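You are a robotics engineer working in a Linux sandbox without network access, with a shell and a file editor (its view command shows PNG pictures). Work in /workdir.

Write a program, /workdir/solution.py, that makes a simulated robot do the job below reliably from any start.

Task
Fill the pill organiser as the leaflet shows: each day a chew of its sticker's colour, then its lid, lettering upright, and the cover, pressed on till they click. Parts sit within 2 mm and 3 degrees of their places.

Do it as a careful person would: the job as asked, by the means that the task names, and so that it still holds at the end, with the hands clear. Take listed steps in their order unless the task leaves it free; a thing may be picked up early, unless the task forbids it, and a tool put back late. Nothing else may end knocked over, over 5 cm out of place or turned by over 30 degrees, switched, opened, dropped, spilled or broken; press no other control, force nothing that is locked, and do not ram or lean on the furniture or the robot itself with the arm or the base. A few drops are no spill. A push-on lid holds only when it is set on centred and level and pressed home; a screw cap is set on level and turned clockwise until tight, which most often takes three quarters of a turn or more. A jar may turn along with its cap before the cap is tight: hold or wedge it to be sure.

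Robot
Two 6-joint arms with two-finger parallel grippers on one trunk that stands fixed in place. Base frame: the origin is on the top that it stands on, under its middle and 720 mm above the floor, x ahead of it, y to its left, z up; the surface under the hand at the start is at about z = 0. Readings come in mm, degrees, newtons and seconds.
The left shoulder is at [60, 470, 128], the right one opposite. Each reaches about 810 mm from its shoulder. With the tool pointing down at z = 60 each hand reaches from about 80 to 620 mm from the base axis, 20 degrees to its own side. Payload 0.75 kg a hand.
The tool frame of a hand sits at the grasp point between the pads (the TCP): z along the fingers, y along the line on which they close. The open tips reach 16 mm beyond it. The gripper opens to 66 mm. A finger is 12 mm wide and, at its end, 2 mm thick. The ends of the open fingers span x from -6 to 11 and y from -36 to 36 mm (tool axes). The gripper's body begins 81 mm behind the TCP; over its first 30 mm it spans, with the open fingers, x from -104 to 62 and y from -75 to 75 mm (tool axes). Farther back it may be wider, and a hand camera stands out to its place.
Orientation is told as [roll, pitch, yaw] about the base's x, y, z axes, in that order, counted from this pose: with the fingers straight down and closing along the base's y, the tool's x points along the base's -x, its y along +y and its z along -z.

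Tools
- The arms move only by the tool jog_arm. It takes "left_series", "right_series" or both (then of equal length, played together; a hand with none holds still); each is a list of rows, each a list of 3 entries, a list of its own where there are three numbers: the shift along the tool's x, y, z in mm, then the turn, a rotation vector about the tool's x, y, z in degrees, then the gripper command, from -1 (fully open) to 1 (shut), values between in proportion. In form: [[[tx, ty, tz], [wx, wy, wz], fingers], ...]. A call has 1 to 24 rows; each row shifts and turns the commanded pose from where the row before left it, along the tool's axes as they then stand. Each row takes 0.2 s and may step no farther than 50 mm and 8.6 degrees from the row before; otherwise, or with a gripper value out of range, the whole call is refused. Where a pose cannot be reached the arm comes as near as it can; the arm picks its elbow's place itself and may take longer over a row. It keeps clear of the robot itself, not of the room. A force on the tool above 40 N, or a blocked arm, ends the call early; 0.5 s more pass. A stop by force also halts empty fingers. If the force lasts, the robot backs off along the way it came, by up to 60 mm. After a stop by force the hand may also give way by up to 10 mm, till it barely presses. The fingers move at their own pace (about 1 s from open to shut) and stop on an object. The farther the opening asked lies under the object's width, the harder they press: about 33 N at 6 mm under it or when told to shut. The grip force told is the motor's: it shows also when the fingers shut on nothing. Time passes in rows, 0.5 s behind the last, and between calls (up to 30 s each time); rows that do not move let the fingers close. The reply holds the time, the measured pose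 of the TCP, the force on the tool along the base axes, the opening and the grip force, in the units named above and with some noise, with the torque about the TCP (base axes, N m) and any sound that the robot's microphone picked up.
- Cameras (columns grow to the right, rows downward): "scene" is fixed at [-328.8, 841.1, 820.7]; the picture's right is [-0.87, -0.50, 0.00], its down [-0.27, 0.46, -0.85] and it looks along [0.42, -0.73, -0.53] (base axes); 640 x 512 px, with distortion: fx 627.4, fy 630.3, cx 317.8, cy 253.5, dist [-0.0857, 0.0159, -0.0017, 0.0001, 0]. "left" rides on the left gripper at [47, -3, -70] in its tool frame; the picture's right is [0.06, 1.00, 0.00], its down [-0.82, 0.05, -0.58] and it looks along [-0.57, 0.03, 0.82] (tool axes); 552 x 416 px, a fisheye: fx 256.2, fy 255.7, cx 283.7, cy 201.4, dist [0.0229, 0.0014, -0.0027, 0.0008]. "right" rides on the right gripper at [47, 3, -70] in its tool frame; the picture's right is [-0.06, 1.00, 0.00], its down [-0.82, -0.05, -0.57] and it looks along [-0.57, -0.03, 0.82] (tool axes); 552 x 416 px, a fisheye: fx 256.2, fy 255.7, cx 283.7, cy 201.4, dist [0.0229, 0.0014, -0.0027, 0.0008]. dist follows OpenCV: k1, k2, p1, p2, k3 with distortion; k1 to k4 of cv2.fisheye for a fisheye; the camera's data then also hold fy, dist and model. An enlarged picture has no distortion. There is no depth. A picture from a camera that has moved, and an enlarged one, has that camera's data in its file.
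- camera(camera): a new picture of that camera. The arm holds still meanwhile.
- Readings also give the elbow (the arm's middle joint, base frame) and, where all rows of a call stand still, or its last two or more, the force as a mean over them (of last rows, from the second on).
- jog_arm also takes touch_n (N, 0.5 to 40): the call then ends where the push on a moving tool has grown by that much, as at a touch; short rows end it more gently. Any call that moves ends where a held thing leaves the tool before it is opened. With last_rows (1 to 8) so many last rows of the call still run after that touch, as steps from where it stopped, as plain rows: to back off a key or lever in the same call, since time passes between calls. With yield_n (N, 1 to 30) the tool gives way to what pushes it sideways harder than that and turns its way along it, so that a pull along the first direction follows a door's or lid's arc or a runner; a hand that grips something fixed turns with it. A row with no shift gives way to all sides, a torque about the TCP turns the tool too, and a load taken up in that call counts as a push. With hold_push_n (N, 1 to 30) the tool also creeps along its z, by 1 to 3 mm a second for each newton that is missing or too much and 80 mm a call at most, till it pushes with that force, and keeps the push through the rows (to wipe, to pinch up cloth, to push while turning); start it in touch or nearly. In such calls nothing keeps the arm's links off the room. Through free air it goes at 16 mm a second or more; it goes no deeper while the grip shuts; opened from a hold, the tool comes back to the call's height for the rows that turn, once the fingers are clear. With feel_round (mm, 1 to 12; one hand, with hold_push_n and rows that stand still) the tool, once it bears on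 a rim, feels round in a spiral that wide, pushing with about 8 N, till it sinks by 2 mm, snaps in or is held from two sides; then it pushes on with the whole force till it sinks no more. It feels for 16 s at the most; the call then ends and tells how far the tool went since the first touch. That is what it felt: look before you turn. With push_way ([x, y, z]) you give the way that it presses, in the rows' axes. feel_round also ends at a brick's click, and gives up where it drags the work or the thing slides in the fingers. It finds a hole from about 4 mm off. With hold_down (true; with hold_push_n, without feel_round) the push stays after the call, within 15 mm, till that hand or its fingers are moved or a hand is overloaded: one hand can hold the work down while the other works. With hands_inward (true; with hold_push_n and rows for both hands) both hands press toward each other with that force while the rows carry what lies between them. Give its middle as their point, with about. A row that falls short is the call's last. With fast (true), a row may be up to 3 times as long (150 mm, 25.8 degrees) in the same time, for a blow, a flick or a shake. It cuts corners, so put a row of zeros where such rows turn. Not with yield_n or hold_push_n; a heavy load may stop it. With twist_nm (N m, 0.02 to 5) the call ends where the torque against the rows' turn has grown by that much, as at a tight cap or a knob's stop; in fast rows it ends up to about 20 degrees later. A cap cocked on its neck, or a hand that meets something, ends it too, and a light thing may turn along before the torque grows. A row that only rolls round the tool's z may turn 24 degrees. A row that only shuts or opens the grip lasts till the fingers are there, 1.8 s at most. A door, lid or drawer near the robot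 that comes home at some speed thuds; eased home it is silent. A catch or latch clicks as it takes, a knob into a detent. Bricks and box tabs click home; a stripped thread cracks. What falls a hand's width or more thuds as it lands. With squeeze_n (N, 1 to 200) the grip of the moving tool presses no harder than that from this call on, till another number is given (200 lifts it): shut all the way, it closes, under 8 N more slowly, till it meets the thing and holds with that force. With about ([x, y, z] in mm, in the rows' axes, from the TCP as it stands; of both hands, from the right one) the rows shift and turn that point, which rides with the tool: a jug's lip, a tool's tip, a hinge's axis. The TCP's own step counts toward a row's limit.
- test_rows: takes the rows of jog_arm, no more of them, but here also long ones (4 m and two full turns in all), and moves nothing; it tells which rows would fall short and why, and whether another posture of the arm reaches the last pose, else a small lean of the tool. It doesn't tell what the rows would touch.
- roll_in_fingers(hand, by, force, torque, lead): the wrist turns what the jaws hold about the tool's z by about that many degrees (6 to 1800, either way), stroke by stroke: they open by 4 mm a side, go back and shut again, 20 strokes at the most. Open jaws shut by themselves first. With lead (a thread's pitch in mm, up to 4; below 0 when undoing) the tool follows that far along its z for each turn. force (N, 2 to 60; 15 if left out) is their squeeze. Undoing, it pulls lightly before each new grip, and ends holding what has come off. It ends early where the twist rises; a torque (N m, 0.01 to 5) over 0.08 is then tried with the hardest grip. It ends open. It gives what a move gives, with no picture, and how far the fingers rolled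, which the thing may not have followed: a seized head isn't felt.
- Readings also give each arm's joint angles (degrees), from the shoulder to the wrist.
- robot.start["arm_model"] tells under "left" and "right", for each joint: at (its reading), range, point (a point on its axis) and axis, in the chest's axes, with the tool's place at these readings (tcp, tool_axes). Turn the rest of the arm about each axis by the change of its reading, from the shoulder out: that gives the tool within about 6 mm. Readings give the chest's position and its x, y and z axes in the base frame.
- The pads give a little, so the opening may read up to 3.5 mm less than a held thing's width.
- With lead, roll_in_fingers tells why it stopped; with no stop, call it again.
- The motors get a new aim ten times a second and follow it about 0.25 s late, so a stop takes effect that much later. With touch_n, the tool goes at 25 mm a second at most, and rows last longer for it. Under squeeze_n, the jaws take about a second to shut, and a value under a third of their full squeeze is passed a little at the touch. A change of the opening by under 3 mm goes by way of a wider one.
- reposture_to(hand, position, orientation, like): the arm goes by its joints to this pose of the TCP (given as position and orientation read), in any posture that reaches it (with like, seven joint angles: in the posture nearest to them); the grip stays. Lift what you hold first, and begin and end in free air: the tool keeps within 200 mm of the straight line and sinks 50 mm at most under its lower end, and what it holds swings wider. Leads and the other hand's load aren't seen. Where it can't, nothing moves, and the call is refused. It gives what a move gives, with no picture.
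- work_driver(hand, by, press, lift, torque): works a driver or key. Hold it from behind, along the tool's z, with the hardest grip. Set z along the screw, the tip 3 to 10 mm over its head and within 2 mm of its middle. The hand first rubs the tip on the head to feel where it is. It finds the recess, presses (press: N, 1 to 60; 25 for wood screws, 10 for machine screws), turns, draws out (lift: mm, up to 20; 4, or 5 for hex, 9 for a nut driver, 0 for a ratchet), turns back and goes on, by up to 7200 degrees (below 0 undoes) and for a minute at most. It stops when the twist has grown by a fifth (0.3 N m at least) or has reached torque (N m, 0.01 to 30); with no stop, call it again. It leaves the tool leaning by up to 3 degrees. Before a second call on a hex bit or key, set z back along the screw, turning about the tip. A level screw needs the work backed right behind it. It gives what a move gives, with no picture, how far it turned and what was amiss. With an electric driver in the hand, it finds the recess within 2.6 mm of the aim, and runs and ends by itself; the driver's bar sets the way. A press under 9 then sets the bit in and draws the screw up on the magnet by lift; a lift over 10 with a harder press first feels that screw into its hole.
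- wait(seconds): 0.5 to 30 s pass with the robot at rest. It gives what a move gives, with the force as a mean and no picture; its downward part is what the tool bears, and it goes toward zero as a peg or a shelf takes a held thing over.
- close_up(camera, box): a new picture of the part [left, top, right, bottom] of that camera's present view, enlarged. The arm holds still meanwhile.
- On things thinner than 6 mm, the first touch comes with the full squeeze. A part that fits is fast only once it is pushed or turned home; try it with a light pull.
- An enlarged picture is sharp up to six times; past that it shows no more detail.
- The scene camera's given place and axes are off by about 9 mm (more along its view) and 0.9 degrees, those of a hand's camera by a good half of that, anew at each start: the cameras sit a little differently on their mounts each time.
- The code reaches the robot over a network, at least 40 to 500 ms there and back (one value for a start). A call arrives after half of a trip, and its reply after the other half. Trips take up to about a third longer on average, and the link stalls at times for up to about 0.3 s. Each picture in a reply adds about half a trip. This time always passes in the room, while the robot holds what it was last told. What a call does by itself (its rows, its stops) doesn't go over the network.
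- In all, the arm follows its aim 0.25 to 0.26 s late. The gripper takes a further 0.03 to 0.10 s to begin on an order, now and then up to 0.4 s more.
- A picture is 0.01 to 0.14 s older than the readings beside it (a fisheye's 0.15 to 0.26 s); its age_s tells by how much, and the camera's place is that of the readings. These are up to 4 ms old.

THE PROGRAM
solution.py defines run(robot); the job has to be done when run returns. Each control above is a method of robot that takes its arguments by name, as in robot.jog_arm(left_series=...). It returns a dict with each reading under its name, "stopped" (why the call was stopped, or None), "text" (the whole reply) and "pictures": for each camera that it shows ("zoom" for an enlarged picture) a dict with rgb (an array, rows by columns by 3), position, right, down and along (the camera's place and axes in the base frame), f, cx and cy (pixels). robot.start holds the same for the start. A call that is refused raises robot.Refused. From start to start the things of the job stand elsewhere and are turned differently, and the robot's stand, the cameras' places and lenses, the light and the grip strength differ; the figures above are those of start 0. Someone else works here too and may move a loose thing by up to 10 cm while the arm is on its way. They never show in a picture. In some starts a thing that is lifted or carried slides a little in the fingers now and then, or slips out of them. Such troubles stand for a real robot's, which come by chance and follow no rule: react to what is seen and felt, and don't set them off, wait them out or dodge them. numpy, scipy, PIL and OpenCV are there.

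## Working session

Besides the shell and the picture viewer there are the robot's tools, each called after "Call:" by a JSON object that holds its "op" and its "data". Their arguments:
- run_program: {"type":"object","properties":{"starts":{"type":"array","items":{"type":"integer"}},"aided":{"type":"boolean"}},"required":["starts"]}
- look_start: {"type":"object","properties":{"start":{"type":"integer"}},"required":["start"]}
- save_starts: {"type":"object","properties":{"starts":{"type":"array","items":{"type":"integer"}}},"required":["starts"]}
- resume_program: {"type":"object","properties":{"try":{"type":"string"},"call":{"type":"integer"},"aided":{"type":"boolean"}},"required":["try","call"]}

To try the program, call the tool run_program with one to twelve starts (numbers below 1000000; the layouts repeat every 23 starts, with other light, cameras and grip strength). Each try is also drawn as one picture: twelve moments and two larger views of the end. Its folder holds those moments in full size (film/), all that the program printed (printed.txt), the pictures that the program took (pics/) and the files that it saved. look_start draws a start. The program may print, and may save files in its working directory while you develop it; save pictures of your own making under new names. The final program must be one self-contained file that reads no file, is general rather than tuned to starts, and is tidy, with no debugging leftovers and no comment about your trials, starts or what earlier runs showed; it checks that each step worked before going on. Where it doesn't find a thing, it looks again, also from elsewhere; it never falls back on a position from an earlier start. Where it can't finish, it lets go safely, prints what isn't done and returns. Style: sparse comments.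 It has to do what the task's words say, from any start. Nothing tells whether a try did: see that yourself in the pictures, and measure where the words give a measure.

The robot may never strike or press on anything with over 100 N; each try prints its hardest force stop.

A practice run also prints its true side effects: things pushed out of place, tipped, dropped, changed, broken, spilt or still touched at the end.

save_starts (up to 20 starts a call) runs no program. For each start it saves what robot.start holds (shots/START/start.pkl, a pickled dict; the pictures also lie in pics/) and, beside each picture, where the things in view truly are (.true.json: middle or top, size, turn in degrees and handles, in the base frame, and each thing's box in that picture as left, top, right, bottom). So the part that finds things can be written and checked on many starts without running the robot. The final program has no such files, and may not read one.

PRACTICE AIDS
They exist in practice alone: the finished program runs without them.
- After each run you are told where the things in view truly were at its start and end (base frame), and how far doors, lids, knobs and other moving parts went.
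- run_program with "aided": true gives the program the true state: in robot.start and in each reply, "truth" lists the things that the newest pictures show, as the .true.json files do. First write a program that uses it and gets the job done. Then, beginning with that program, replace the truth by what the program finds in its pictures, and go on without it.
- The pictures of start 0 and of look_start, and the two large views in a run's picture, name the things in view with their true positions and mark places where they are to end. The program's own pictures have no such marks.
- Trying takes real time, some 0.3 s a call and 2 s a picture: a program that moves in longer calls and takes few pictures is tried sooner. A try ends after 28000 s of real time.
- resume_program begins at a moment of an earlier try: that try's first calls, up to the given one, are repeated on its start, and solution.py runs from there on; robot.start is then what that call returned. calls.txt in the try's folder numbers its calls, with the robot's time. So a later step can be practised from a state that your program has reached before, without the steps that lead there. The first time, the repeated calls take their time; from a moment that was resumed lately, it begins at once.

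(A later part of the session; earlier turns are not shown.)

View /workdir/tmp/scene0.png

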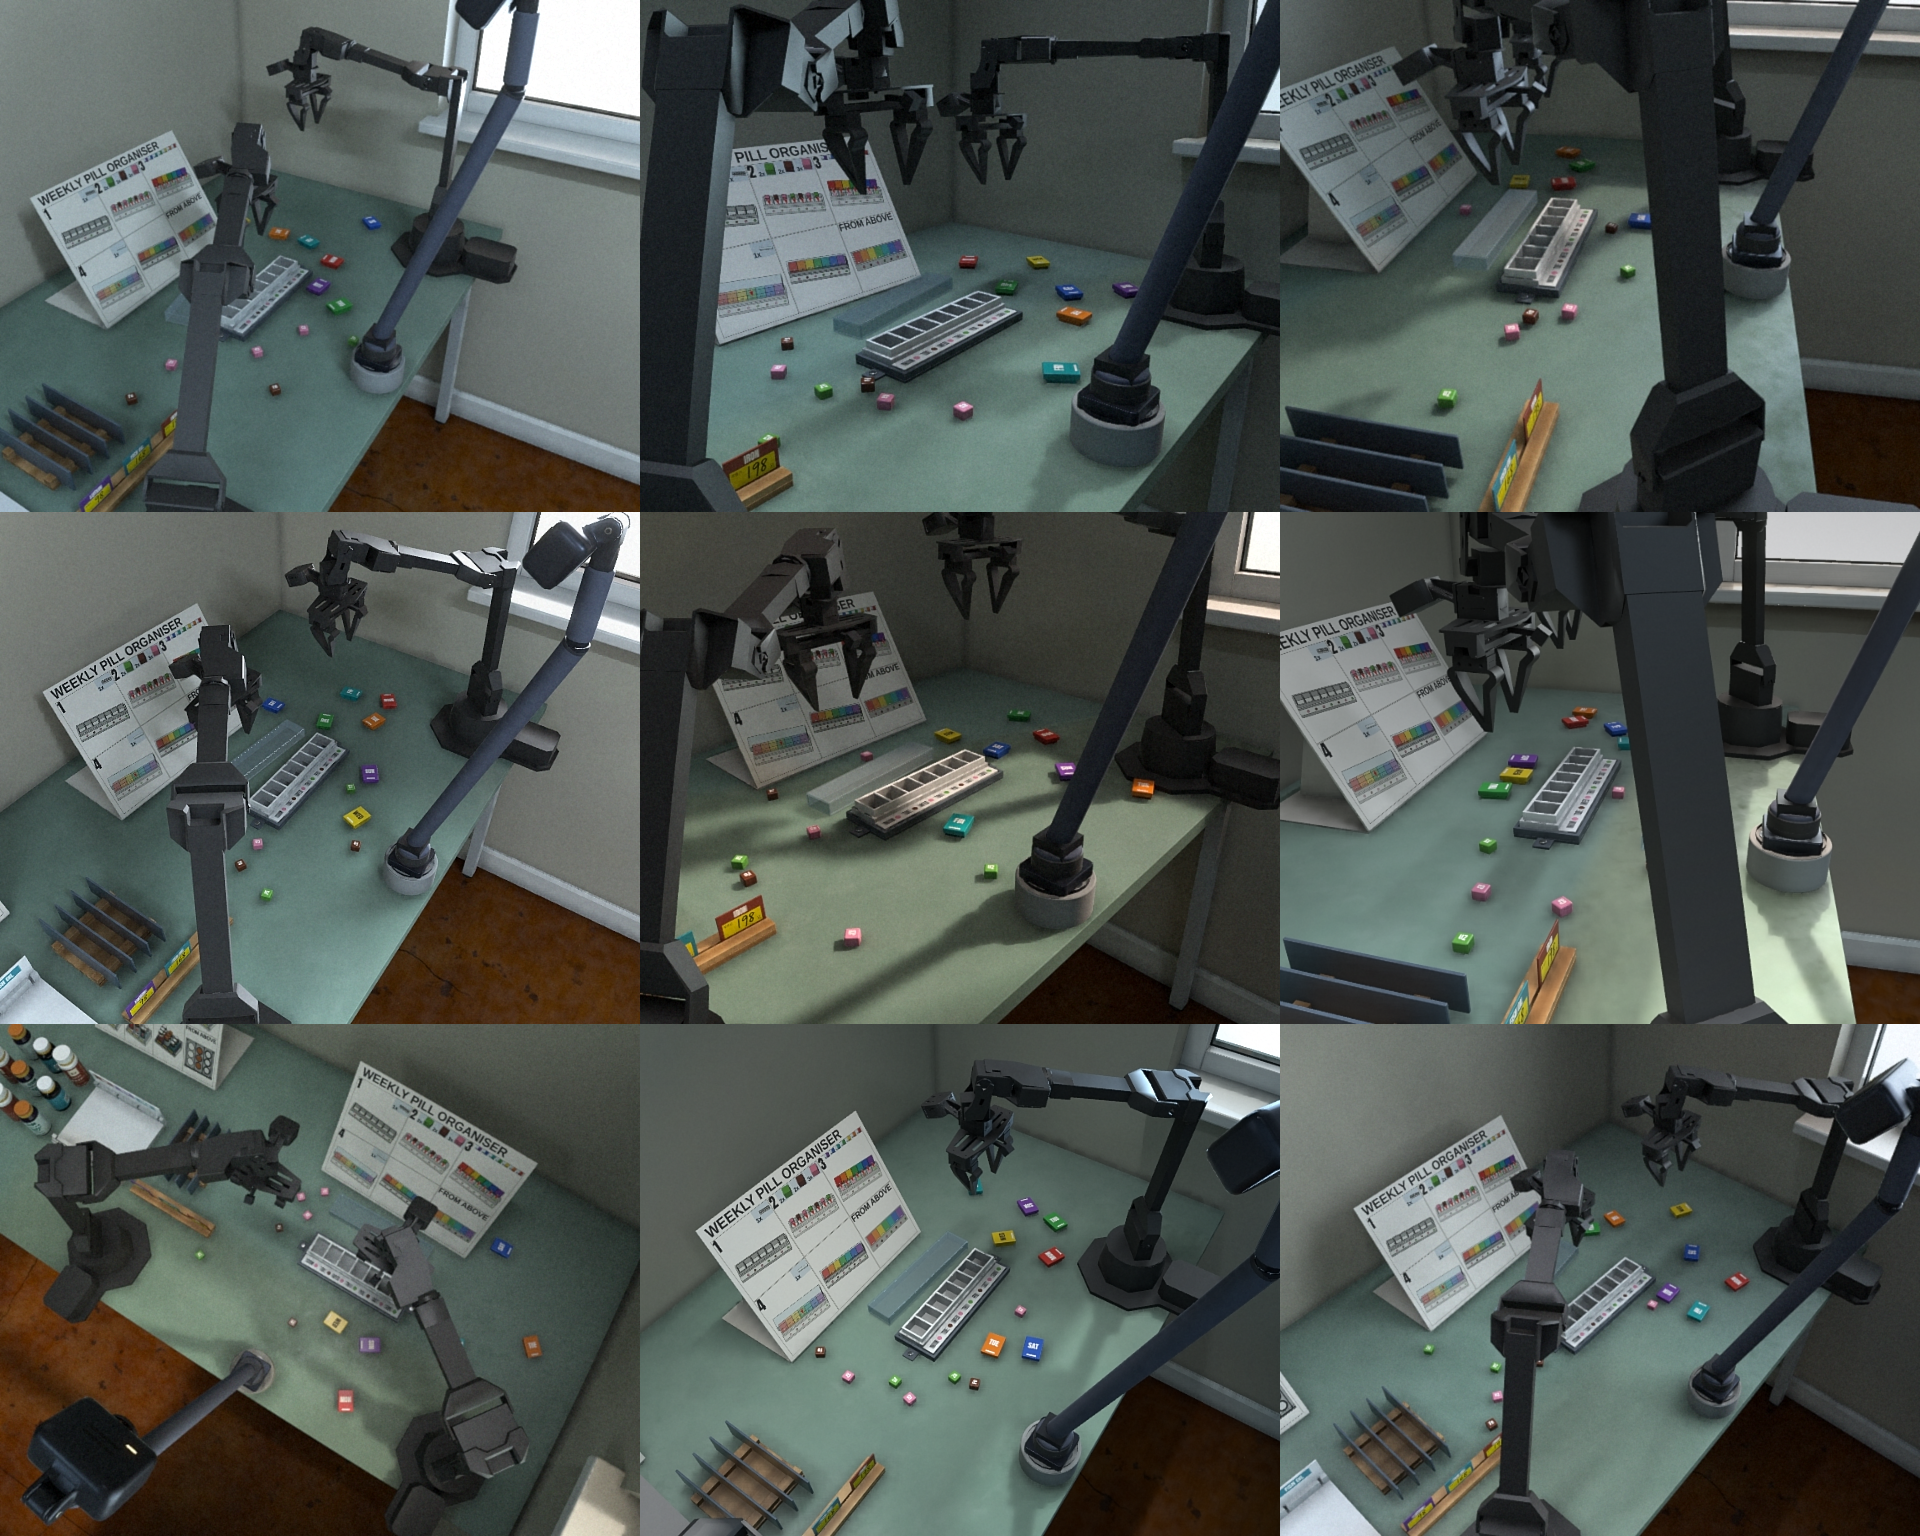

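View /workdir/tmp/scene1.png

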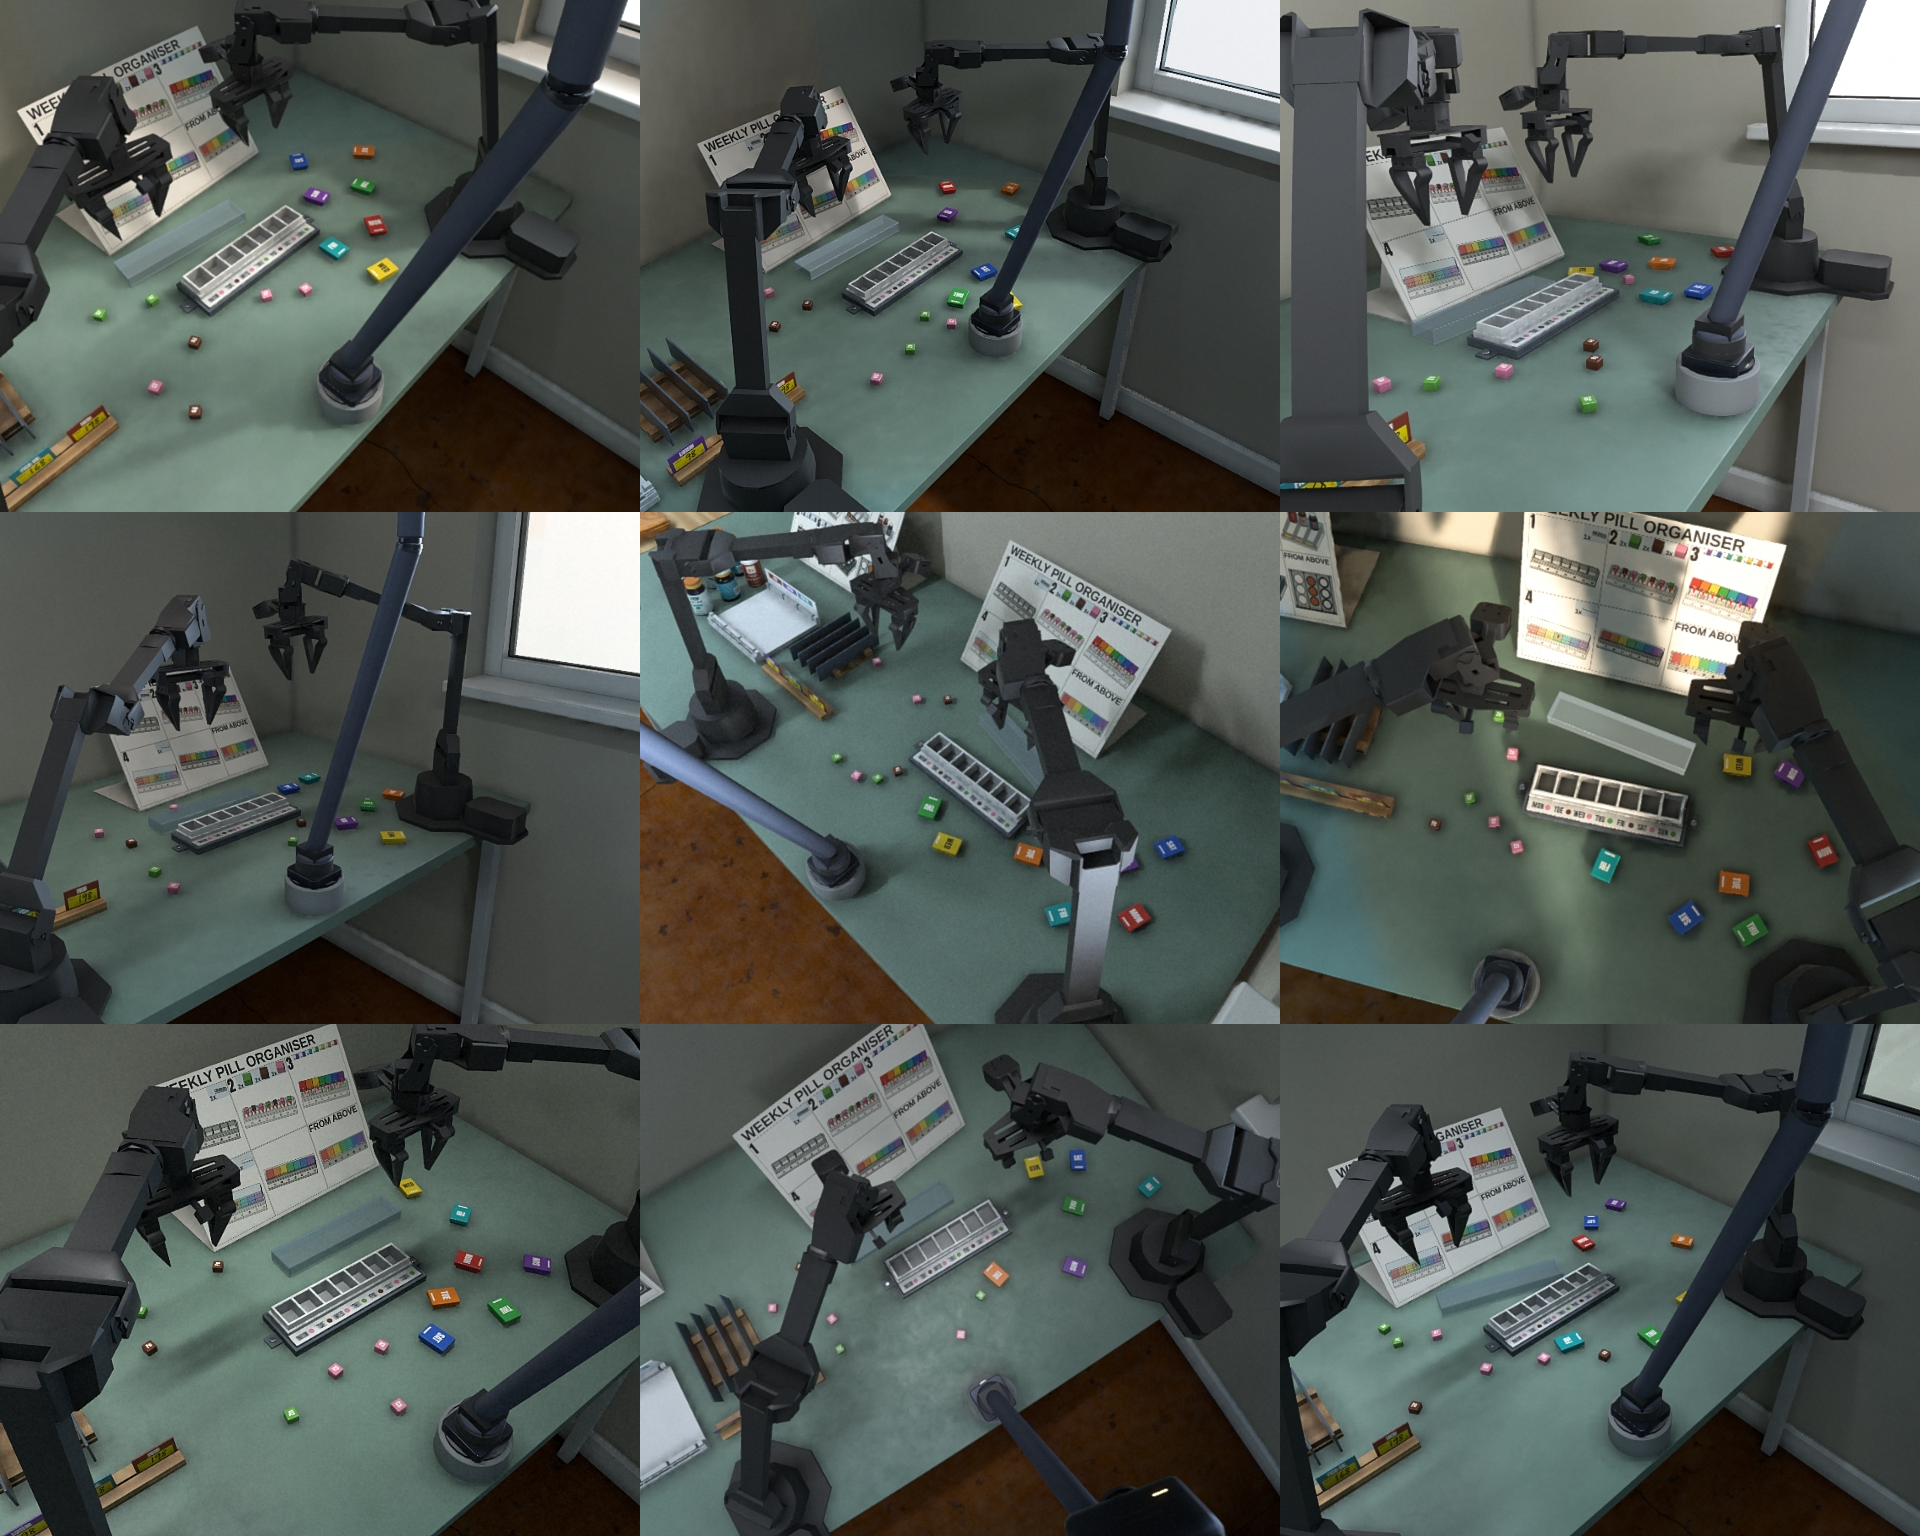

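Call:
{"op": "look_start", "data": {"start": 6}}

```text
clock: 0.0
left_position: [321.3, 144.5, 218.1]
left_orientation: [0.6, 0.6, -0.2]
left_contact_force: [-0.6, 0.4, -0.2]
left_torque: [0.03, -0.01, -0.02]
left_finger_gap: 66.0
left_grasp_force: 0.1
left_joint angles: [51.2, 12.0, 0.0, 76.3, 0.1, 92.6, 50.9]
left_elbow: [136.0, 376.0, 408.9]
right_position: [317.9, -151.6, 218.8]
right_orientation: [-0.6, 0.7, 0.2]
right_contact_force: [-0.2, 0.5, -0.5]
right_torque: [-0.03, 0.0, -0.03]
right_finger_gap: 66.0
right_grasp_force: 0.0
right_joint angles: [50.9, 10.4, 0.0, 78.4, 0.2, 92.1, 50.6]
right_elbow: [131.0, -382.0, 412.2]
chest position: [0.1, -0.0, 128.1]
chest axes: [[1.0, 0.0004, 0.0], [-0.0004, 1.0, 0.0], [0.0, 0.0, 1.0]]
pictures: runs/003_start6/pics/000_scene.png, runs/003_start6/pics/000_right.png, runs/003_start6/pics/000_left.png
```

```bash
cd /workdir; cat > solution.py <<'E'
import numpy as np, cv2, pickle
def run(robot):
    def z(cam, box, name):
        r=robot.close_up(camera=cam, box=box)
        p=r['pictures']['zoom']
        print(name,{k:(v.shape if k=='rgb' else v) for k,v in p.items()})
        cv2.imwrite(name+'.png',p['rgb'][...,::-1])
        return r
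    r=z('scene',[235,0,515,215],'z_leaf')
    print(r['text']); print(list(r.keys()))
    z('scene',[240,80,330,150],'z_leaf4')
    z('scene',[320,30,410,100],'z_leaf2')
    z('scene',[400,40,500,120],'z_leaf3')
    z('scene',[310,100,400,170],'z_leaf5')
    z('scene',[385,115,480,190],'z_leaf6')
    z('scene',[230,165,430,340],'z_org')
    z('scene',[235,240,335,320],'z_org1')
    z('scene',[390,345,490,435],'z_lids')
    z('scene',[145,230,255,350],'z_chews')
    z('left',[0,0,552,416],'z_left')
    z('left',[60,60,260,220],'z_left2')
E
```

```text
(no output)
```

Call:
{"op": "run_program", "data": {"starts": [14], "aided": true}}

```text
start 14: the program ran to its end; ended at 6 s after 12 calls; force stops 0; side effects: none; picture: runs/004_start14/film.png
truly, at the start (base frame, mm): calcium chew middle [374.0, 93.0, 7.0], turned -83.0 degrees; iron chew middle [220.0, 188.0, 7.0], turned -90.0 degrees; calcium chew middle [246.0, 90.0, 7.0], turned -160.0 degrees; zinc chew middle [440.0, 136.0, 7.0], turned -86.0 degrees; iron chew middle [458.0, 180.0, 7.0], turned -137.0 degrees; calcium chew middle [213.0, 42.0, 7.0], turned -63.0 degrees; zinc chew middle [277.0, 143.0, 7.0], turned -153.0 degrees; monday lid middle [314.0, -462.0, 8.0], turned 123.0 degrees; tuesday lid middle [229.0, -322.0, 8.0], turned -176.0 degrees; wednesday lid middle [437.0, -299.0, 8.0], turned -175.0 degrees; thursday lid middle [161.0, -358.0, 8.0], turned -140.0 degrees; friday lid middle [214.0, -109.0, 8.0], turned 79.0 degrees; saturday lid middle [158.0, -254.0, 8.0], turned 47.0 degrees; sunday lid middle [441.0, -393.0, 8.0], turned 159.0 degrees; organiser cover middle [453.0, -86.0, 13.0], turned -101.0 degrees; pill organiser middle [318.0, -90.0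, 20.0], turned -90.0 degrees
truly, at the end (base frame, mm): calcium chew middle [374.0, 93.0, 7.0], turned -83.0 degrees; iron chew middle [220.0, 188.0, 7.0], turned -90.0 degrees; calcium chew middle [246.0, 90.0, 7.0], turned -160.0 degrees; zinc chew middle [440.0, 136.0, 7.0], turned -86.0 degrees; iron chew middle [458.0, 180.0, 7.0], turned -137.0 degrees; calcium chew middle [213.0, 42.0, 7.0], turned -63.0 degrees; zinc chew middle [277.0, 143.0, 7.0], turned -153.0 degrees; monday lid middle [314.0, -462.0, 8.0], turned 123.0 degrees; tuesday lid middle [229.0, -322.0, 8.0], turned -176.0 degrees; wednesday lid middle [437.0, -299.0, 8.0], turned -175.0 degrees; thursday lid middle [161.0, -358.0, 8.0], turned -140.0 degrees; friday lid middle [214.0, -109.0, 8.0], turned 79.0 degrees; saturday lid middle [158.0, -254.0, 8.0], turned 47.0 degrees; sunday lid middle [441.0, -393.0, 8.0], turned 159.0 degrees; organiser cover middle [453.0, -86.0, 13.0], turned -101.0 degrees; pill organiser middle [318.0, -90.0, 20.0], turned -90.0 degrees
.3585]), 'along': array([ 0.3498,  0.0783, -0.9335]), 'f': 4147.0, 'cx': -15.6, 'cy': 1584.9, 'age_s': 0.117, 'rgb': (512, 640, 3)}
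z_leaf3 {'position': array([   7.6, -138.8,  981.7]), 'right': array([ 0.2185, -0.9758,  0.    ]), 'down': array([-0.911 , -0.204 , -0.3585]), 'along': array([ 0.3498,  0.0783, -0.9335]), 'f': 3662.6, 'cx': -511.1, 'cy': 1339.7, 'age_s': 0.072, 'rgb': (512, 640, 3)}
z_leaf5 {'position': array([   7.6, -138.8,  981.7]), 'right': array([ 0.2185, -0.9758,  0.    ]), 'down': array([-0.911 , -0.204 , -0.3585]), 'along': array([ 0.3498,  0.0783, -0.9335]), 'f': 4174.2, 'cx': 55.2, 'cy': 1092.7, 'age_s': 0.094, 'rgb': (512, 640, 3)}
z_leaf6 {'position': array([   7.6, -138.8,  981.7]), 'right': array([ 0.2185, -0.9758,  0.    ]), 'down': array([-0.911 , -0.204 , -0.3585]), 'along': array([ 0.3498,  0.0783, -0.9335]), 'f': 3913.4, 'cx': -445.7, 'cy': 926.3, 'age_s': 0.058, 'rgb': (512, 640, 3)}
z_org {'position': array([   7.6, -138.8,  981.7]), 'right': array([ 0.2185, -0.9758,  0.    ]), 'down': array([-0.911 , -0.204 , -0.3585]), 'along': array([ 0.3498,  0.0783, -0.9335]), 'f': 1727.3, 'cx': 284.0, 'cy': 258.5, 'age_s': 0.09, 'rgb': (512, 640, 3)}
z_org1 {'position': array([   7.6, -138.8,  981.7]), 'right': array([ 0.2185, -0.9758,  0.    ]), 'down': array([-0.911 , -0.204 , -0.3585]), 'along': array([ 0.3498,  0.0783, -0.9335]), 'f': 3767.4, 'cx': 529.8, 'cy': 86.9, 'age_s': 0.112, 'rgb': (512, 640, 3)}
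z_lids {'position': array([   7.6, -138.8,  981.7]), 'right': array([ 0.2185, -0.9758,  0.    ]), 'down': array([-0.911 , -0.204 , -0.3585]), 'along': array([ 0.3498,  0.0783, -0.9335]), 'f': 3271.8, 'cx': -365.5, 'cy': -506.4, 'age_s': 0.077, 'rgb': (512, 640, 3)}
z_chews {'position': array([   7.6, -138.8,  981.7]), 'right': array([ 0.2185, -0.9758,  0.    ]), 'down': array([-0.911 , -0.204 , -0.3585]), 'along': array([ 0.3498,  0.0783, -0.9335]), 'f': 2508.1, 'cx': 824.0, 'cy': 99.6, 'age_s': 0.109, 'rgb': (512, 640, 3)}
z_left {'position': array([291.7,  92.6, 287.9]), 'right': array([-0.0528,  0.9985,  0.0144]), 'down': array([0.8221, 0.0353, 0.5683]), 'along': array([ 0.5669,  0.0419, -0.8227]), 'f': 128.7, 'cx': 275.8, 'cy': 275.8, 'age_s': 0.163, 'rgb': (552, 552, 3)}
z_left2 {'position': array([291.7,  92.6, 287.9]), 'right': array([-0.0528,  0.9985,  0.0145]), 'down': array([0.8221, 0.0353, 0.5683]), 'along': array([ 0.5669,  0.0419, -0.8227]), 'f': 440.4, 'cx': 592.7, 'cy': 442.2, 'age_s': 0.161, 'rgb': (552, 552, 3)}
```

```bash
cd /workdir; ls -R runs/004_start14; cat runs/004_start14/calls.txt; cat runs/004_start14/printed.txt | head -40; cd runs/004_start14; python3 -c "
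import cv2,numpy as np,glob
def f(n):
    p=glob.glob('**/'+n+'.png',recursive=True)[0]
    return cv2.resize(cv2.imread(p),(640,512))
cv2.imwrite('/workdir/tmp/a.png',np.vstack([np.hstack([f('z_leaf'),f('z_leaf2'),f('z_leaf3')]),np.hstack([f('z_leaf4'),f('z_leaf5'),f('z_leaf6')])]))
cv2.imwrite('/workdir/tmp/b.png',np.vstack([np.hstack([f('z_org'),f('z_org1'),f('z_lids')]),np.hstack([f('z_chews'),f('z_left'),f('z_left2')])]))
"
```

```text
runs/004_start14:
calls.txt
film
film.png
pics
printed.txt
solution.py
z_chews.png
z_leaf.png
z_leaf2.png
z_leaf3.png
z_leaf4.png
z_leaf5.png
z_leaf6.png
z_left.png
z_left2.png
z_lids.png
z_org.png
z_org1.png

runs/004_start14/film:
00_0s.png
01_0s.png
02_0s.png
03_5s.png
04_5s.png
05_5s.png
06_5s.png
07_5s.png
08_5s.png
09_6s.png
10_6s.png
11_6s.png

runs/004_start14/pics:
000_left.json
000_left.png
000_right.json
000_right.png
000_scene.json
000_scene.png
001_zoom.json
001_zoom.png
002_zoom.json
002_zoom.png
003_zoom.json
003_zoom.png
004_zoom.json
004_zoom.png
005_zoom.json
005_zoom.png
006_zoom.json
006_zoom.png
007_zoom.json
007_zoom.png
008_zoom.json
008_zoom.png
009_zoom.json
009_zoom.png
010_zoom.json
010_zoom.png
011_zoom.json
011_zoom.png
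013_zoom.json
013_zoom.png
1 0.2 s close_up
2 0.7 s close_up
3 1.2 s close_up
4 1.7 s close_up
5 2.1 s close_up
6 2.6 s close_up
7 3.1 s close_up
8 3.6 s close_up
9 4.1 s close_up
10 4.6 s close_up
11 5.1 s close_up
12 5.6 s close_up
z_leaf {'position': array([   7.6, -138.8,  981.7]), 'right': array([ 0.2185, -0.9758,  0.    ]), 'down': array([-0.911 , -0.204 , -0.3585]), 'along': array([ 0.3498,  0.0783, -0.9335]), 'f': 1321.9, 'cx': 188.1, 'cy': 587.5, 'age_s': 0.074, 'rgb': (512, 640, 3)}
2.24 times; it has an f, cx and cy of its own
['stopped', 'text', '2.24 times; it has an f, cx and cy of its own', 'truth', 'pictures']
z_leaf4 {'position': array([   7.6, -138.8,  981.7]), 'right': array([ 0.2185, -0.9758,  0.    ]), 'down': array([-0.911 , -0.204 , -0.3585]), 'along': array([ 0.3498,  0.0783, -0.9335]), 'f': 4170.3, 'cx': 553.4, 'cy': 1233.9, 'age_s': 0.095, 'rgb': (512, 640, 3)}
z_leaf2 {'position': array([   7.6, -138.8,  981.7]), 'right': array([ 0.2185, -0.9758,  0.    ]), 'down': array([-0.911 , -0.204 , -0.3585]), 'along': array([ 0.3498,  0.0783, -0.9335]), 'f': 4147.0, 'cx': -15.6, 'cy': 1584.9, 'age_s': 0.117, 'rgb': (512, 640, 3)}
z_leaf3 {'position': array([   7.6, -138.8,  981.7]), 'right': array([ 0.2185, -0.9758,  0.    ]), 'down': array([-0.911 , -0.204 , -0.3585]), 'along': array([ 0.3498,  0.0783, -0.9335]), 'f': 3662.6, 'cx': -511.1, 'cy': 1339.7, 'age_s': 0.072, 'rgb': (512, 640, 3)}
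z_leaf5 {'position': array([   7.6, -138.8,  981.7]), 'right': array([ 0.2185, -0.9758,  0.    ]), 'down': array([-0.911 , -0.204 , -0.3585]), 'along': array([ 0.3498,  0.0783, -0.9335]), 'f': 4174.2, 'cx': 55.2, 'cy': 1092.7, 'age_s': 0.094, 'rgb': (512, 640, 3)}
z_leaf6 {'position': array([   7.6, -138.8,  981.7]), 'right': array([ 0.2185, -0.9758,  0.    ]), 'down': array([-0.911 , -0.204 , -0.3585]), 'along': array([ 0.3498,  0.0783, -0.9335]), 'f': 3913.4, 'cx': -445.7, 'cy': 926.3, 'age_s': 0.058, 'rgb': (512, 640, 3)}
z_org {'position': array([   7.6, -138.8,  981.7]), 'right': array([ 0.2185, -0.9758,  0.    ]), 'down': array([-0.911 , -0.204 , -0.3585]), 'along': array([ 0.3498,  0.0783, -0.9335]), 'f': 1727.3, 'cx': 284.0, 'cy': 258.5, 'age_s': 0.09, 'rgb': (512, 640, 3)}
z_org1 {'position': array([   7.6, -138.8,  981.7]), 'right': array([ 0.2185, -0.9758,  0.    ]), 'down': array([-0.911 , -0.204 , -0.3585]), 'along': array([ 0.3498,  0.0783, -0.9335]), 'f': 3767.4, 'cx': 529.8, 'cy': 86.9, 'age_s': 0.112, 'rgb': (512, 640, 3)}
z_lids {'position': array([   7.6, -138.8,  981.7]), 'right': array([ 0.2185, -0.9758,  0.    ]), 'down': array([-0.911 , -0.204 , -0.3585]), 'along': array([ 0.3498,  0.0783, -0.9335]), 'f': 3271.8, 'cx': -365.5, 'cy': -506.4, 'age_s': 0.077, 'rgb': (512, 640, 3)}
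z_chews {'position': array([   7.6, -138.8,  981.7]), 'right': array([ 0.2185, -0.9758,  0.    ]), 'down': array([-0.911 , -0.204 , -0.3585]), 'along': array([ 0.3498,  0.0783, -0.9335]), 'f': 2508.1, 'cx': 824.0, 'cy': 99.6, 'age_s': 0.109, 'rgb': (512, 640, 3)}
z_left {'position': array([291.7,  92.6, 287.9]), 'right': array([-0.0528,  0.9985,  0.0144]), 'down': array([0.8221, 0.0353, 0.5683]), 'along': array([ 0.5669,  0.0419, -0.8227]), 'f': 128.7, 'cx': 275.8, 'cy': 275.8, 'age_s': 0.163, 'rgb': (552, 552, 3)}
z_left2 {'position': array([291.7,  92.6, 287.9]), 'right': array([-0.0528,  0.9985,  0.0145]), 'down': array([0.8221, 0.0353, 0.5683]), 'along': array([ 0.5669,  0.0419, -0.8227]), 'f': 440.4, 'cx': 592.7, 'cy': 442.2, 'age_s': 0.161, 'rgb': (552, 552, 3)}
```

View /workdir/tmp/a.png

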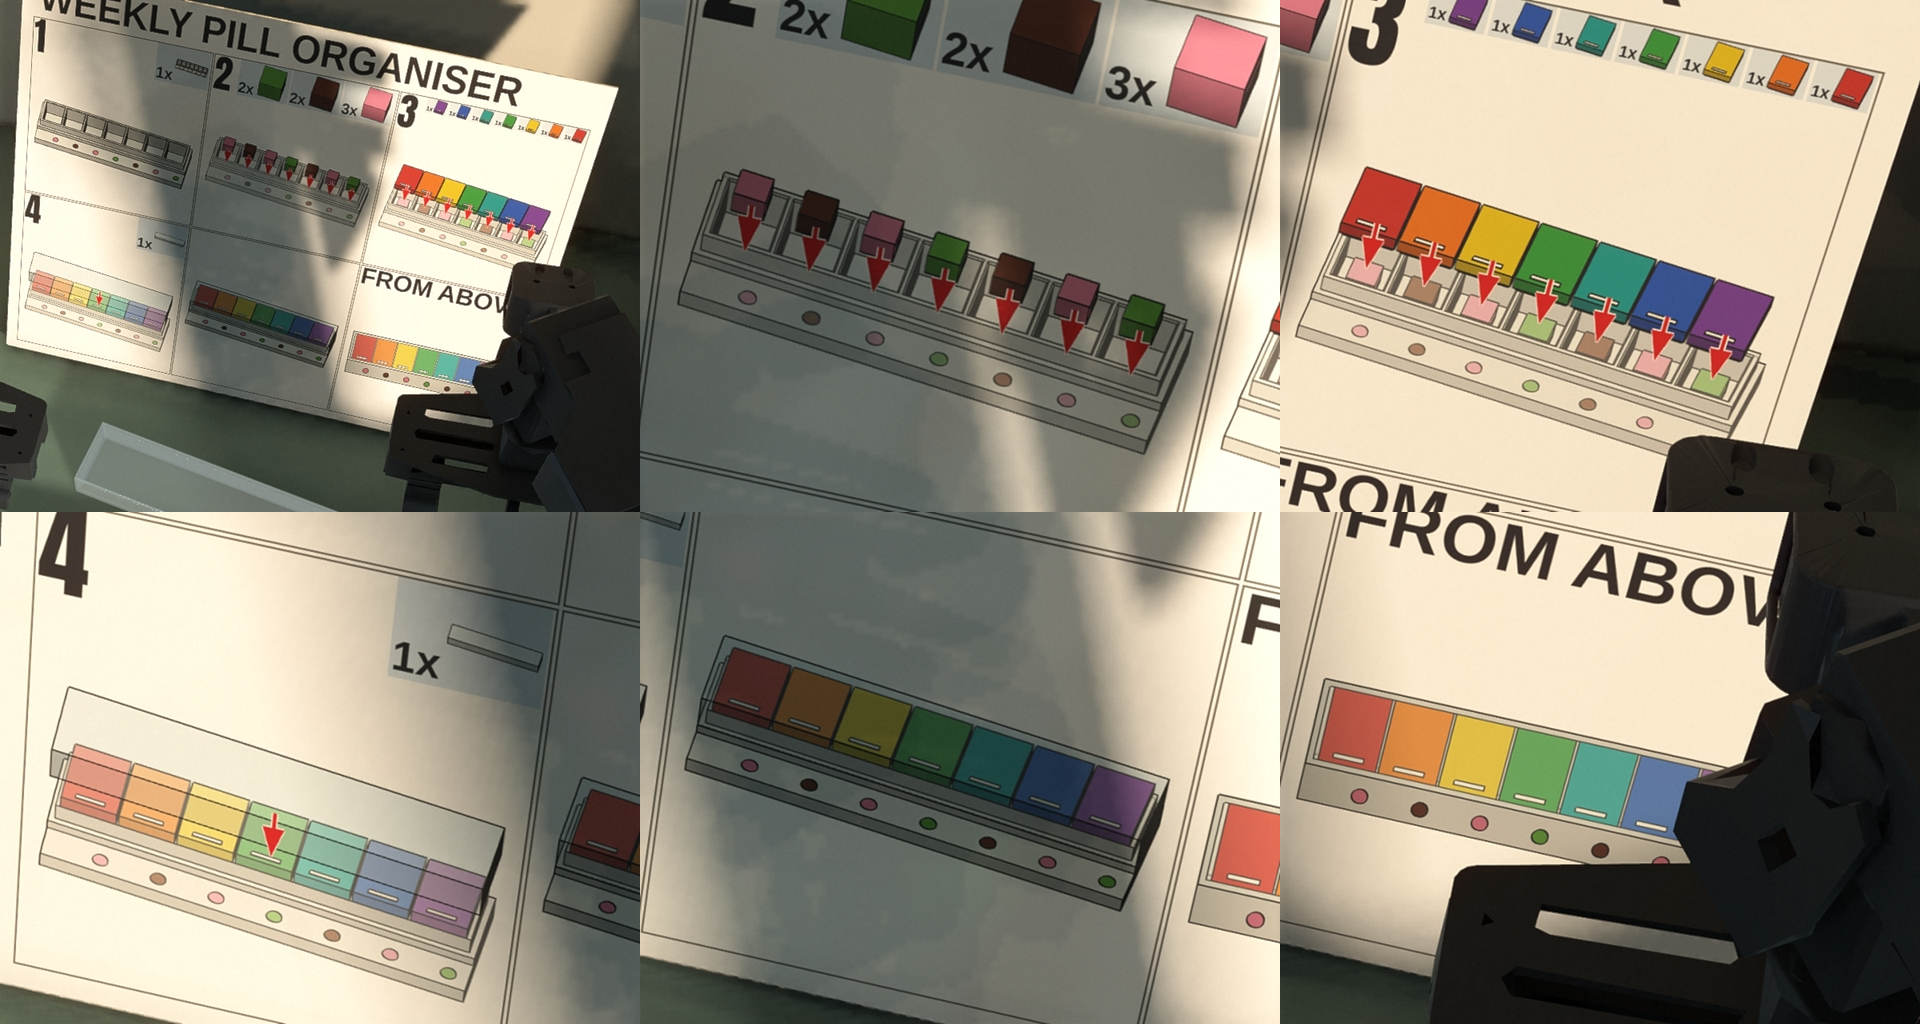

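View /workdir/tmp/b.png

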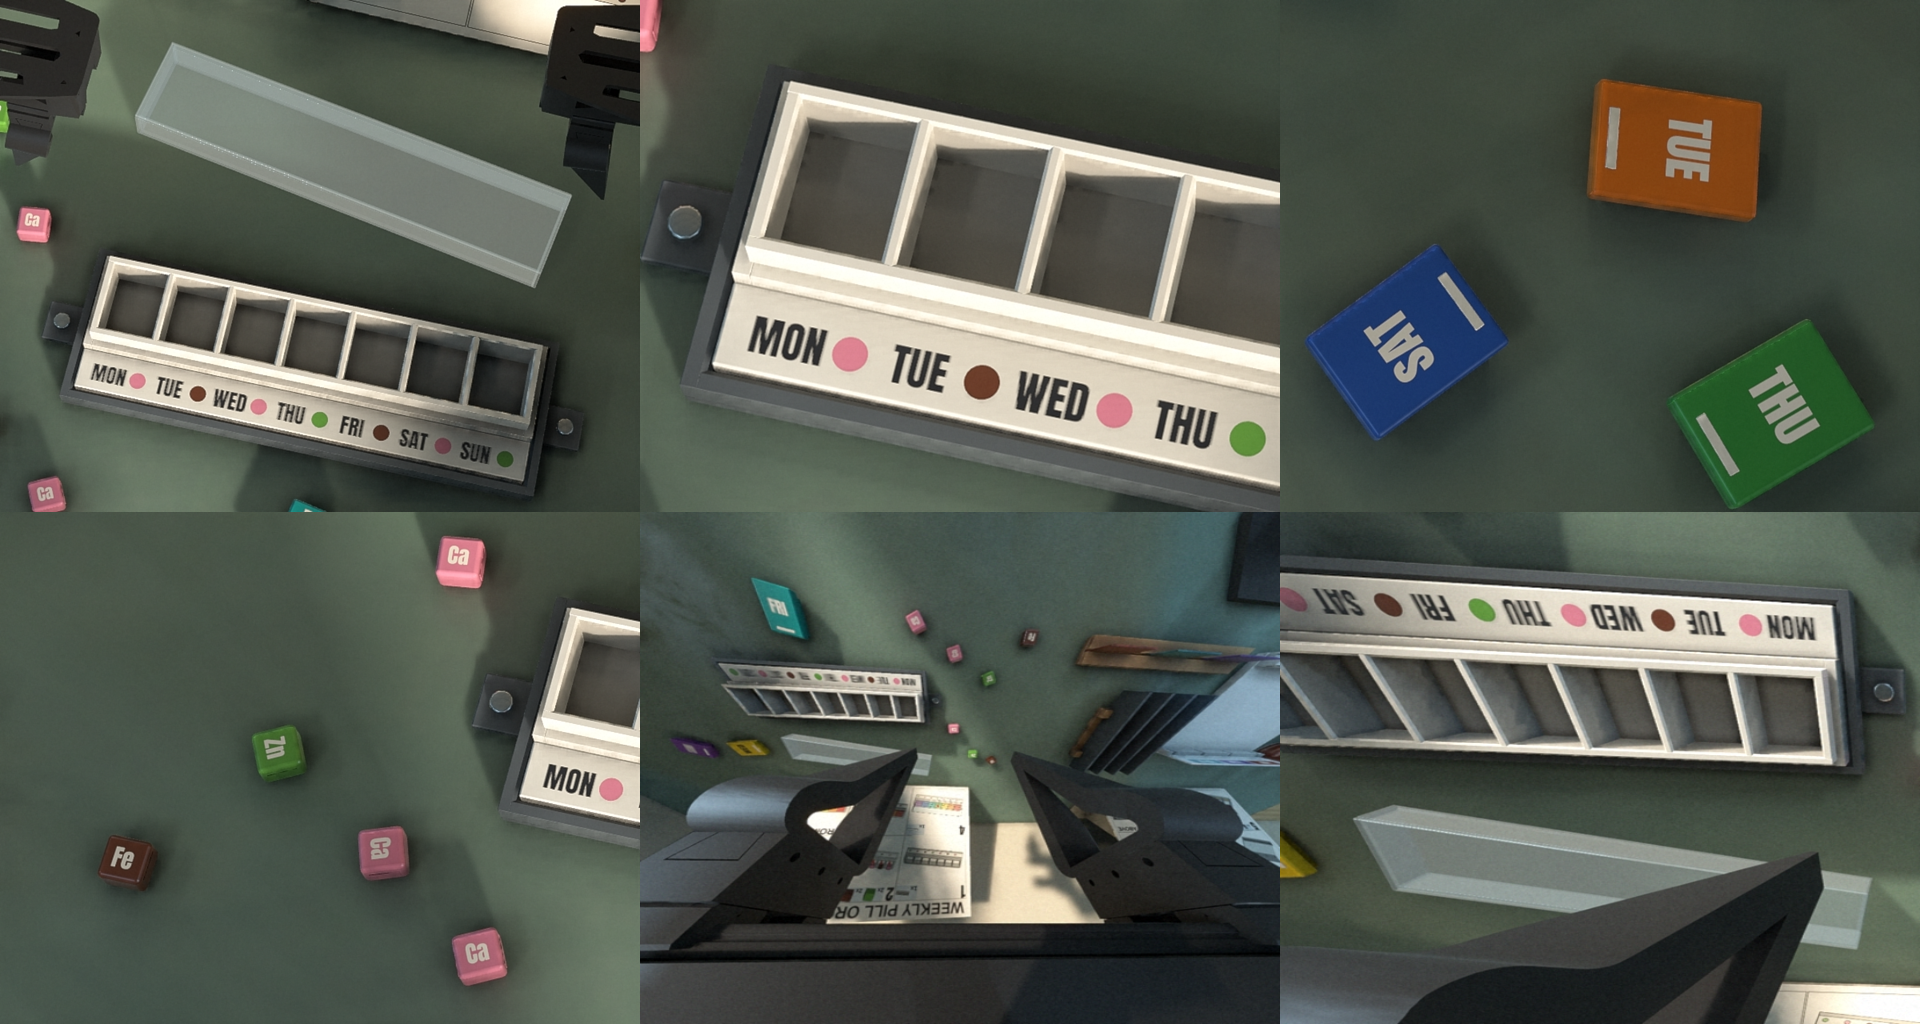

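View /workdir/runs/004_start14/film.png

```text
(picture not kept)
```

```bash
cd /workdir; cat > tmp/base0.py <<'E'
import numpy as np, cv2, pickle, time
from scipy.spatial.transform import Rotation as Rot
DOWN=np.diag([-1.,1,-1])
def rpy(o): return Rot.from_euler('xyz',o,degrees=True).as_matrix()@DOWN
class Rec:
    def __init__(s,robot):
        s.r=robot; s.log=[('start',{},robot.start)]; s.last=robot.start
    def __getattr__(s,n):
        def f(**k):
            t=time.time()
            r=getattr(s.r,n)(**k); s.log.append((n,k,r))
            if 'clock' in r: s.last=r
            r['_dt']=time.time()-t
            return r
        return f
    def save(s): pickle.dump(s.log,open('log.pkl','wb'))
def pose(r,h): return np.array(r[h+'_position']),rpy(r[h+'_orientation'])
def rows(p0,R0,p1,R1,g,step=30,ang=8,nmin=1):
    w=Rot.from_matrix(R0.T@R1).as_rotvec()
    n=int(max(nmin,np.ceil(np.linalg.norm(p1-p0)/step),np.ceil(np.degrees(np.linalg.norm(w))/ang)))
    out=[];R=R0
    for i in range(n):
        out.append([(R.T@(p1-p0)/n).tolist(),np.degrees(w/n).tolist(),g]); R=R@Rot.from_rotvec(w/n).as_matrix()
    return out
E
cat tmp/base0.py > solution.py; cat >> solution.py <<'E'
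def run(robot):
    R=Rec(robot)
    def show(r,h): print(r['clock'],r[h+'_position'],r[h+'_orientation'],r[h+'_contact_force'],r[h+'_finger_gap'],r[h+'_joint angles'],r['stopped'],list(r['pictures']),round(r['_dt'],1))
    def go(h,p,o,g=-1,**k):
        p0,R0=pose(R.last,h)
        rr=rows(p0,R0,np.array(p,float),rpy(o),g,**k)
        print('go',p,o,len(rr))
        for i in range(0,len(rr),24):
            r=R.jog_arm(**{h+'_series':rr[i:i+24]}); show(r,h)
        return r
    r=go('left',[300,300,220],[0,0,0])
    print(r['text'])
    r=go('right',[330,-120,150],[0,0,90])
    for i in range(2):
        show(R.jog_arm(right_series=[[[0,0,0],[0,0,0],-1]]),'right')
    for i in range(4):
        show(R.jog_arm(right_series=[[[1,0,0],[0,0,0],-1]]),'right')
    for i in range(4):
        show(R.jog_arm(right_series=[[[-1,0,0],[0,0,0],-1]]),'right')
    r=R.wait(seconds=1); show(r,'right')
    go('right',[330,-120,80],[0,0,90])
    R.close_up(camera='right',box=[100,0,450,300])
    go('right',[330,-40,80],[0,0,-90],g=0.45)
    R.close_up(camera='right',box=[100,0,450,300])
    go('right',[320,-180,90],[0,0,0],g=1)
    R.close_up(camera='right',box=[100,0,450,300])
    r=R.test_rows(right_series=[[[0,300,0],[0,0,0],1],[[0,0,50],[0,0,0],1]])
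    print(r)
    r=R.test_rows(right_series=[[[0,30,0],[0,0,0],1],[[0,0,20],[0,0,0],1]])
    print(r)
    r=R.test_rows(right_series=[[[280,120,0],[0,0,0],1],[[0,0,70],[0,0,0],1]])
    print(r)
    R.save()
E
```

```text
(no output)
```

Call:
{"op": "run_program", "data": {"starts": [14], "aided": true}}

```text
start 14: the program ran to its end; ended at 30 s after 22 calls; force stops 0; side effects: none; picture: runs/005_start14/film.png
truly, at the start (base frame, mm): calcium chew middle [374.0, 93.0, 7.0], turned -83.0 degrees; iron chew middle [220.0, 188.0, 7.0], turned -90.0 degrees; calcium chew middle [246.0, 90.0, 7.0], turned -160.0 degrees; zinc chew middle [440.0, 136.0, 7.0], turned -86.0 degrees; iron chew middle [458.0, 180.0, 7.0], turned -137.0 degrees; calcium chew middle [213.0, 42.0, 7.0], turned -63.0 degrees; zinc chew middle [277.0, 143.0, 7.0], turned -153.0 degrees; monday lid middle [314.0, -462.0, 8.0], turned 123.0 degrees; tuesday lid middle [229.0, -322.0, 8.0], turned -176.0 degrees; wednesday lid middle [437.0, -299.0, 8.0], turned -175.0 degrees; thursday lid middle [161.0, -358.0, 8.0], turned -140.0 degrees; friday lid middle [214.0, -109.0, 8.0], turned 79.0 degrees; saturday lid middle [158.0, -254.0, 8.0], turned 47.0 degrees; sunday lid middle [441.0, -393.0, 8.0], turned 159.0 degrees; organiser cover middle [453.0, -86.0, 13.0], turned -101.0 degrees; pill organiser middle [318.0, -90.0, 20.0], turned -90.0 degrees
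truly, at the end (base frame, mm): calcium chew middle [374.0, 93.0, 7.0], turned -83.0 degrees; iron chew middle [220.0, 188.0, 7.0], turned -90.0 degrees; calcium chew middle [246.0, 90.0, 7.0], turned -160.0 degrees; zinc chew middle [440.0, 136.0, 7.0], turned -86.0 degrees; iron chew middle [458.0, 180.0, 7.0], turned -137.0 degrees; calcium chew middle [213.0, 42.0, 7.0], turned -63.0 degrees; zinc chew middle [277.0, 143.0, 7.0], turned -153.0 degrees; monday lid middle [314.0, -462.0, 8.0], turned 123.0 degrees; tuesday lid middle [229.0, -322.0, 8.0], turned -176.0 degrees; wednesday lid middle [437.0, -299.0, 8.0], turned -175.0 degrees; thursday lid middle [161.0, -358.0, 8.0], turned -140.0 degrees; friday lid middle [214.0, -109.0, 8.0], turned 79.0 degrees; saturday lid middle [158.0, -254.0, 8.0], turned 47.0 degrees; sunday lid middle [441.0, -393.0, 8.0], turned 159.0 degrees; organiser cover middle [453.0, -86.0, 13.0], turned -101.0 degrees; pill organiser middle [318.0, -90.0, 20.0], turned -90.0 degrees
es)", 'right hand would fall short': "row 2 (row 2: the arm would meet the robot's body; short by 19.0 mm and 0.0 degrees; no clear posture reaches the last pose from here; it does with the tool turned by [0.0, 30.0, 1.0] degrees about the base axes)", 'truth': [{'name': 'calcium chew', 'centre': [374.0, 93.0, 7.0], 'size': [18.0, 18.0, 14.0], 'yaw': -83.0, 'tilt': 0, 'foot_top_z': [0.0, 14.0]}, {'name': 'iron chew', 'centre': [220.0, 188.0, 7.0], 'size': [18.0, 18.0, 14.0], 'yaw': -90.0, 'tilt': 0, 'foot_top_z': [0.0, 14.0]}, {'name': 'calcium chew', 'centre': [246.0, 90.0, 7.0], 'size': [18.0, 18.0, 14.0], 'yaw': -160.0, 'tilt': 0, 'foot_top_z': [0.0, 14.0]}, {'name': 'zinc chew', 'centre': [440.0, 136.0, 7.0], 'size': [18.0, 18.0, 14.0], 'yaw': -86.0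, 'tilt': 0, 'foot_top_z': [0.0, 14.0]}, {'name': 'iron chew', 'centre': [458.0, 180.0, 7.0], 'size': [18.0, 18.0, 14.0], 'yaw': -137.0, 'tilt': 0, 'foot_top_z': [0.0, 14.0]}, {'name': 'calcium chew', 'centre': [213.0, 42.0, 7.0], 'size': [18.0, 18.0, 14.0], 'yaw': -63.0, 'tilt': 0, 'foot_top_z': [0.0, 14.0]}, {'name': 'zinc chew', 'centre': [277.0, 143.0, 7.0], 'size': [18.0, 18.0, 14.0], 'yaw': -153.0, 'tilt': 0, 'foot_top_z': [0.0, 14.0]}, {'name': 'monday lid', 'centre': [314.0, -462.0, 8.0], 'size': [34.0, 48.0, 15.0], 'yaw': 123.0, 'tilt': 0, 'foot_top_z': [0.0, 15.0]}, {'name': 'tuesday lid', 'centre': [229.0, -322.0, 8.0], 'size': [34.0, 48.0, 15.0], 'yaw': -176.0, 'tilt': 0, 'foot_top_z': [0.0, 15.0]}, {'name': 'wednesday lid', 'centre': [437.0, -299.0, 8.0], 'size': [34.0, 48.0, 15.0], 'yaw': -175.0, 'tilt': 0, 'foot_top_z': [0.0, 15.0]}, {'name': 'thursday lid', 'centre': [161.0, -358.0, 8.0], 'size': [34.0, 48.0, 15.0], 'yaw': -140.0, 'tilt': 0, 'foot_top_z': [0.0, 15.0]}, {'name': 'friday lid', 'centre': [214.0, -109.0, 8.0], 'size': [34.0, 48.0, 15.0], 'yaw': 79.0, 'tilt': 0, 'foot_top_z': [0.0, 15.0]}, {'name': 'saturday lid', 'centre': [158.0, -254.0, 8.0], 'size': [34.0, 48.0, 15.0], 'yaw': 47.0, 'tilt': 0, 'foot_top_z': [0.0, 15.0]}, {'name': 'sunday lid', 'centre': [441.0, -393.0, 8.0], 'size': [34.0, 48.0, 15.0], 'yaw': 159.0, 'tilt': 0, 'foot_top_z': [0.0, 15.0]}, {'name': 'organiser cover', 'centre': [453.0, -86.0, 13.0], 'size': [264.0, 56.0, 25.0], 'yaw': -101.0, 'tilt': 0, 'foot_top_z': [0.0, 25.0]}, {'name': 'pill organiser', 'centre': [318.0, -90.0, 20.0], 'size': [264.0, 80.0, 30.0], 'yaw': -90.0, 'tilt': 0, 'foot_top_z': [5.0, 35.0]}], 'pictures': {}, '_dt': 0.37323832511901855}
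```

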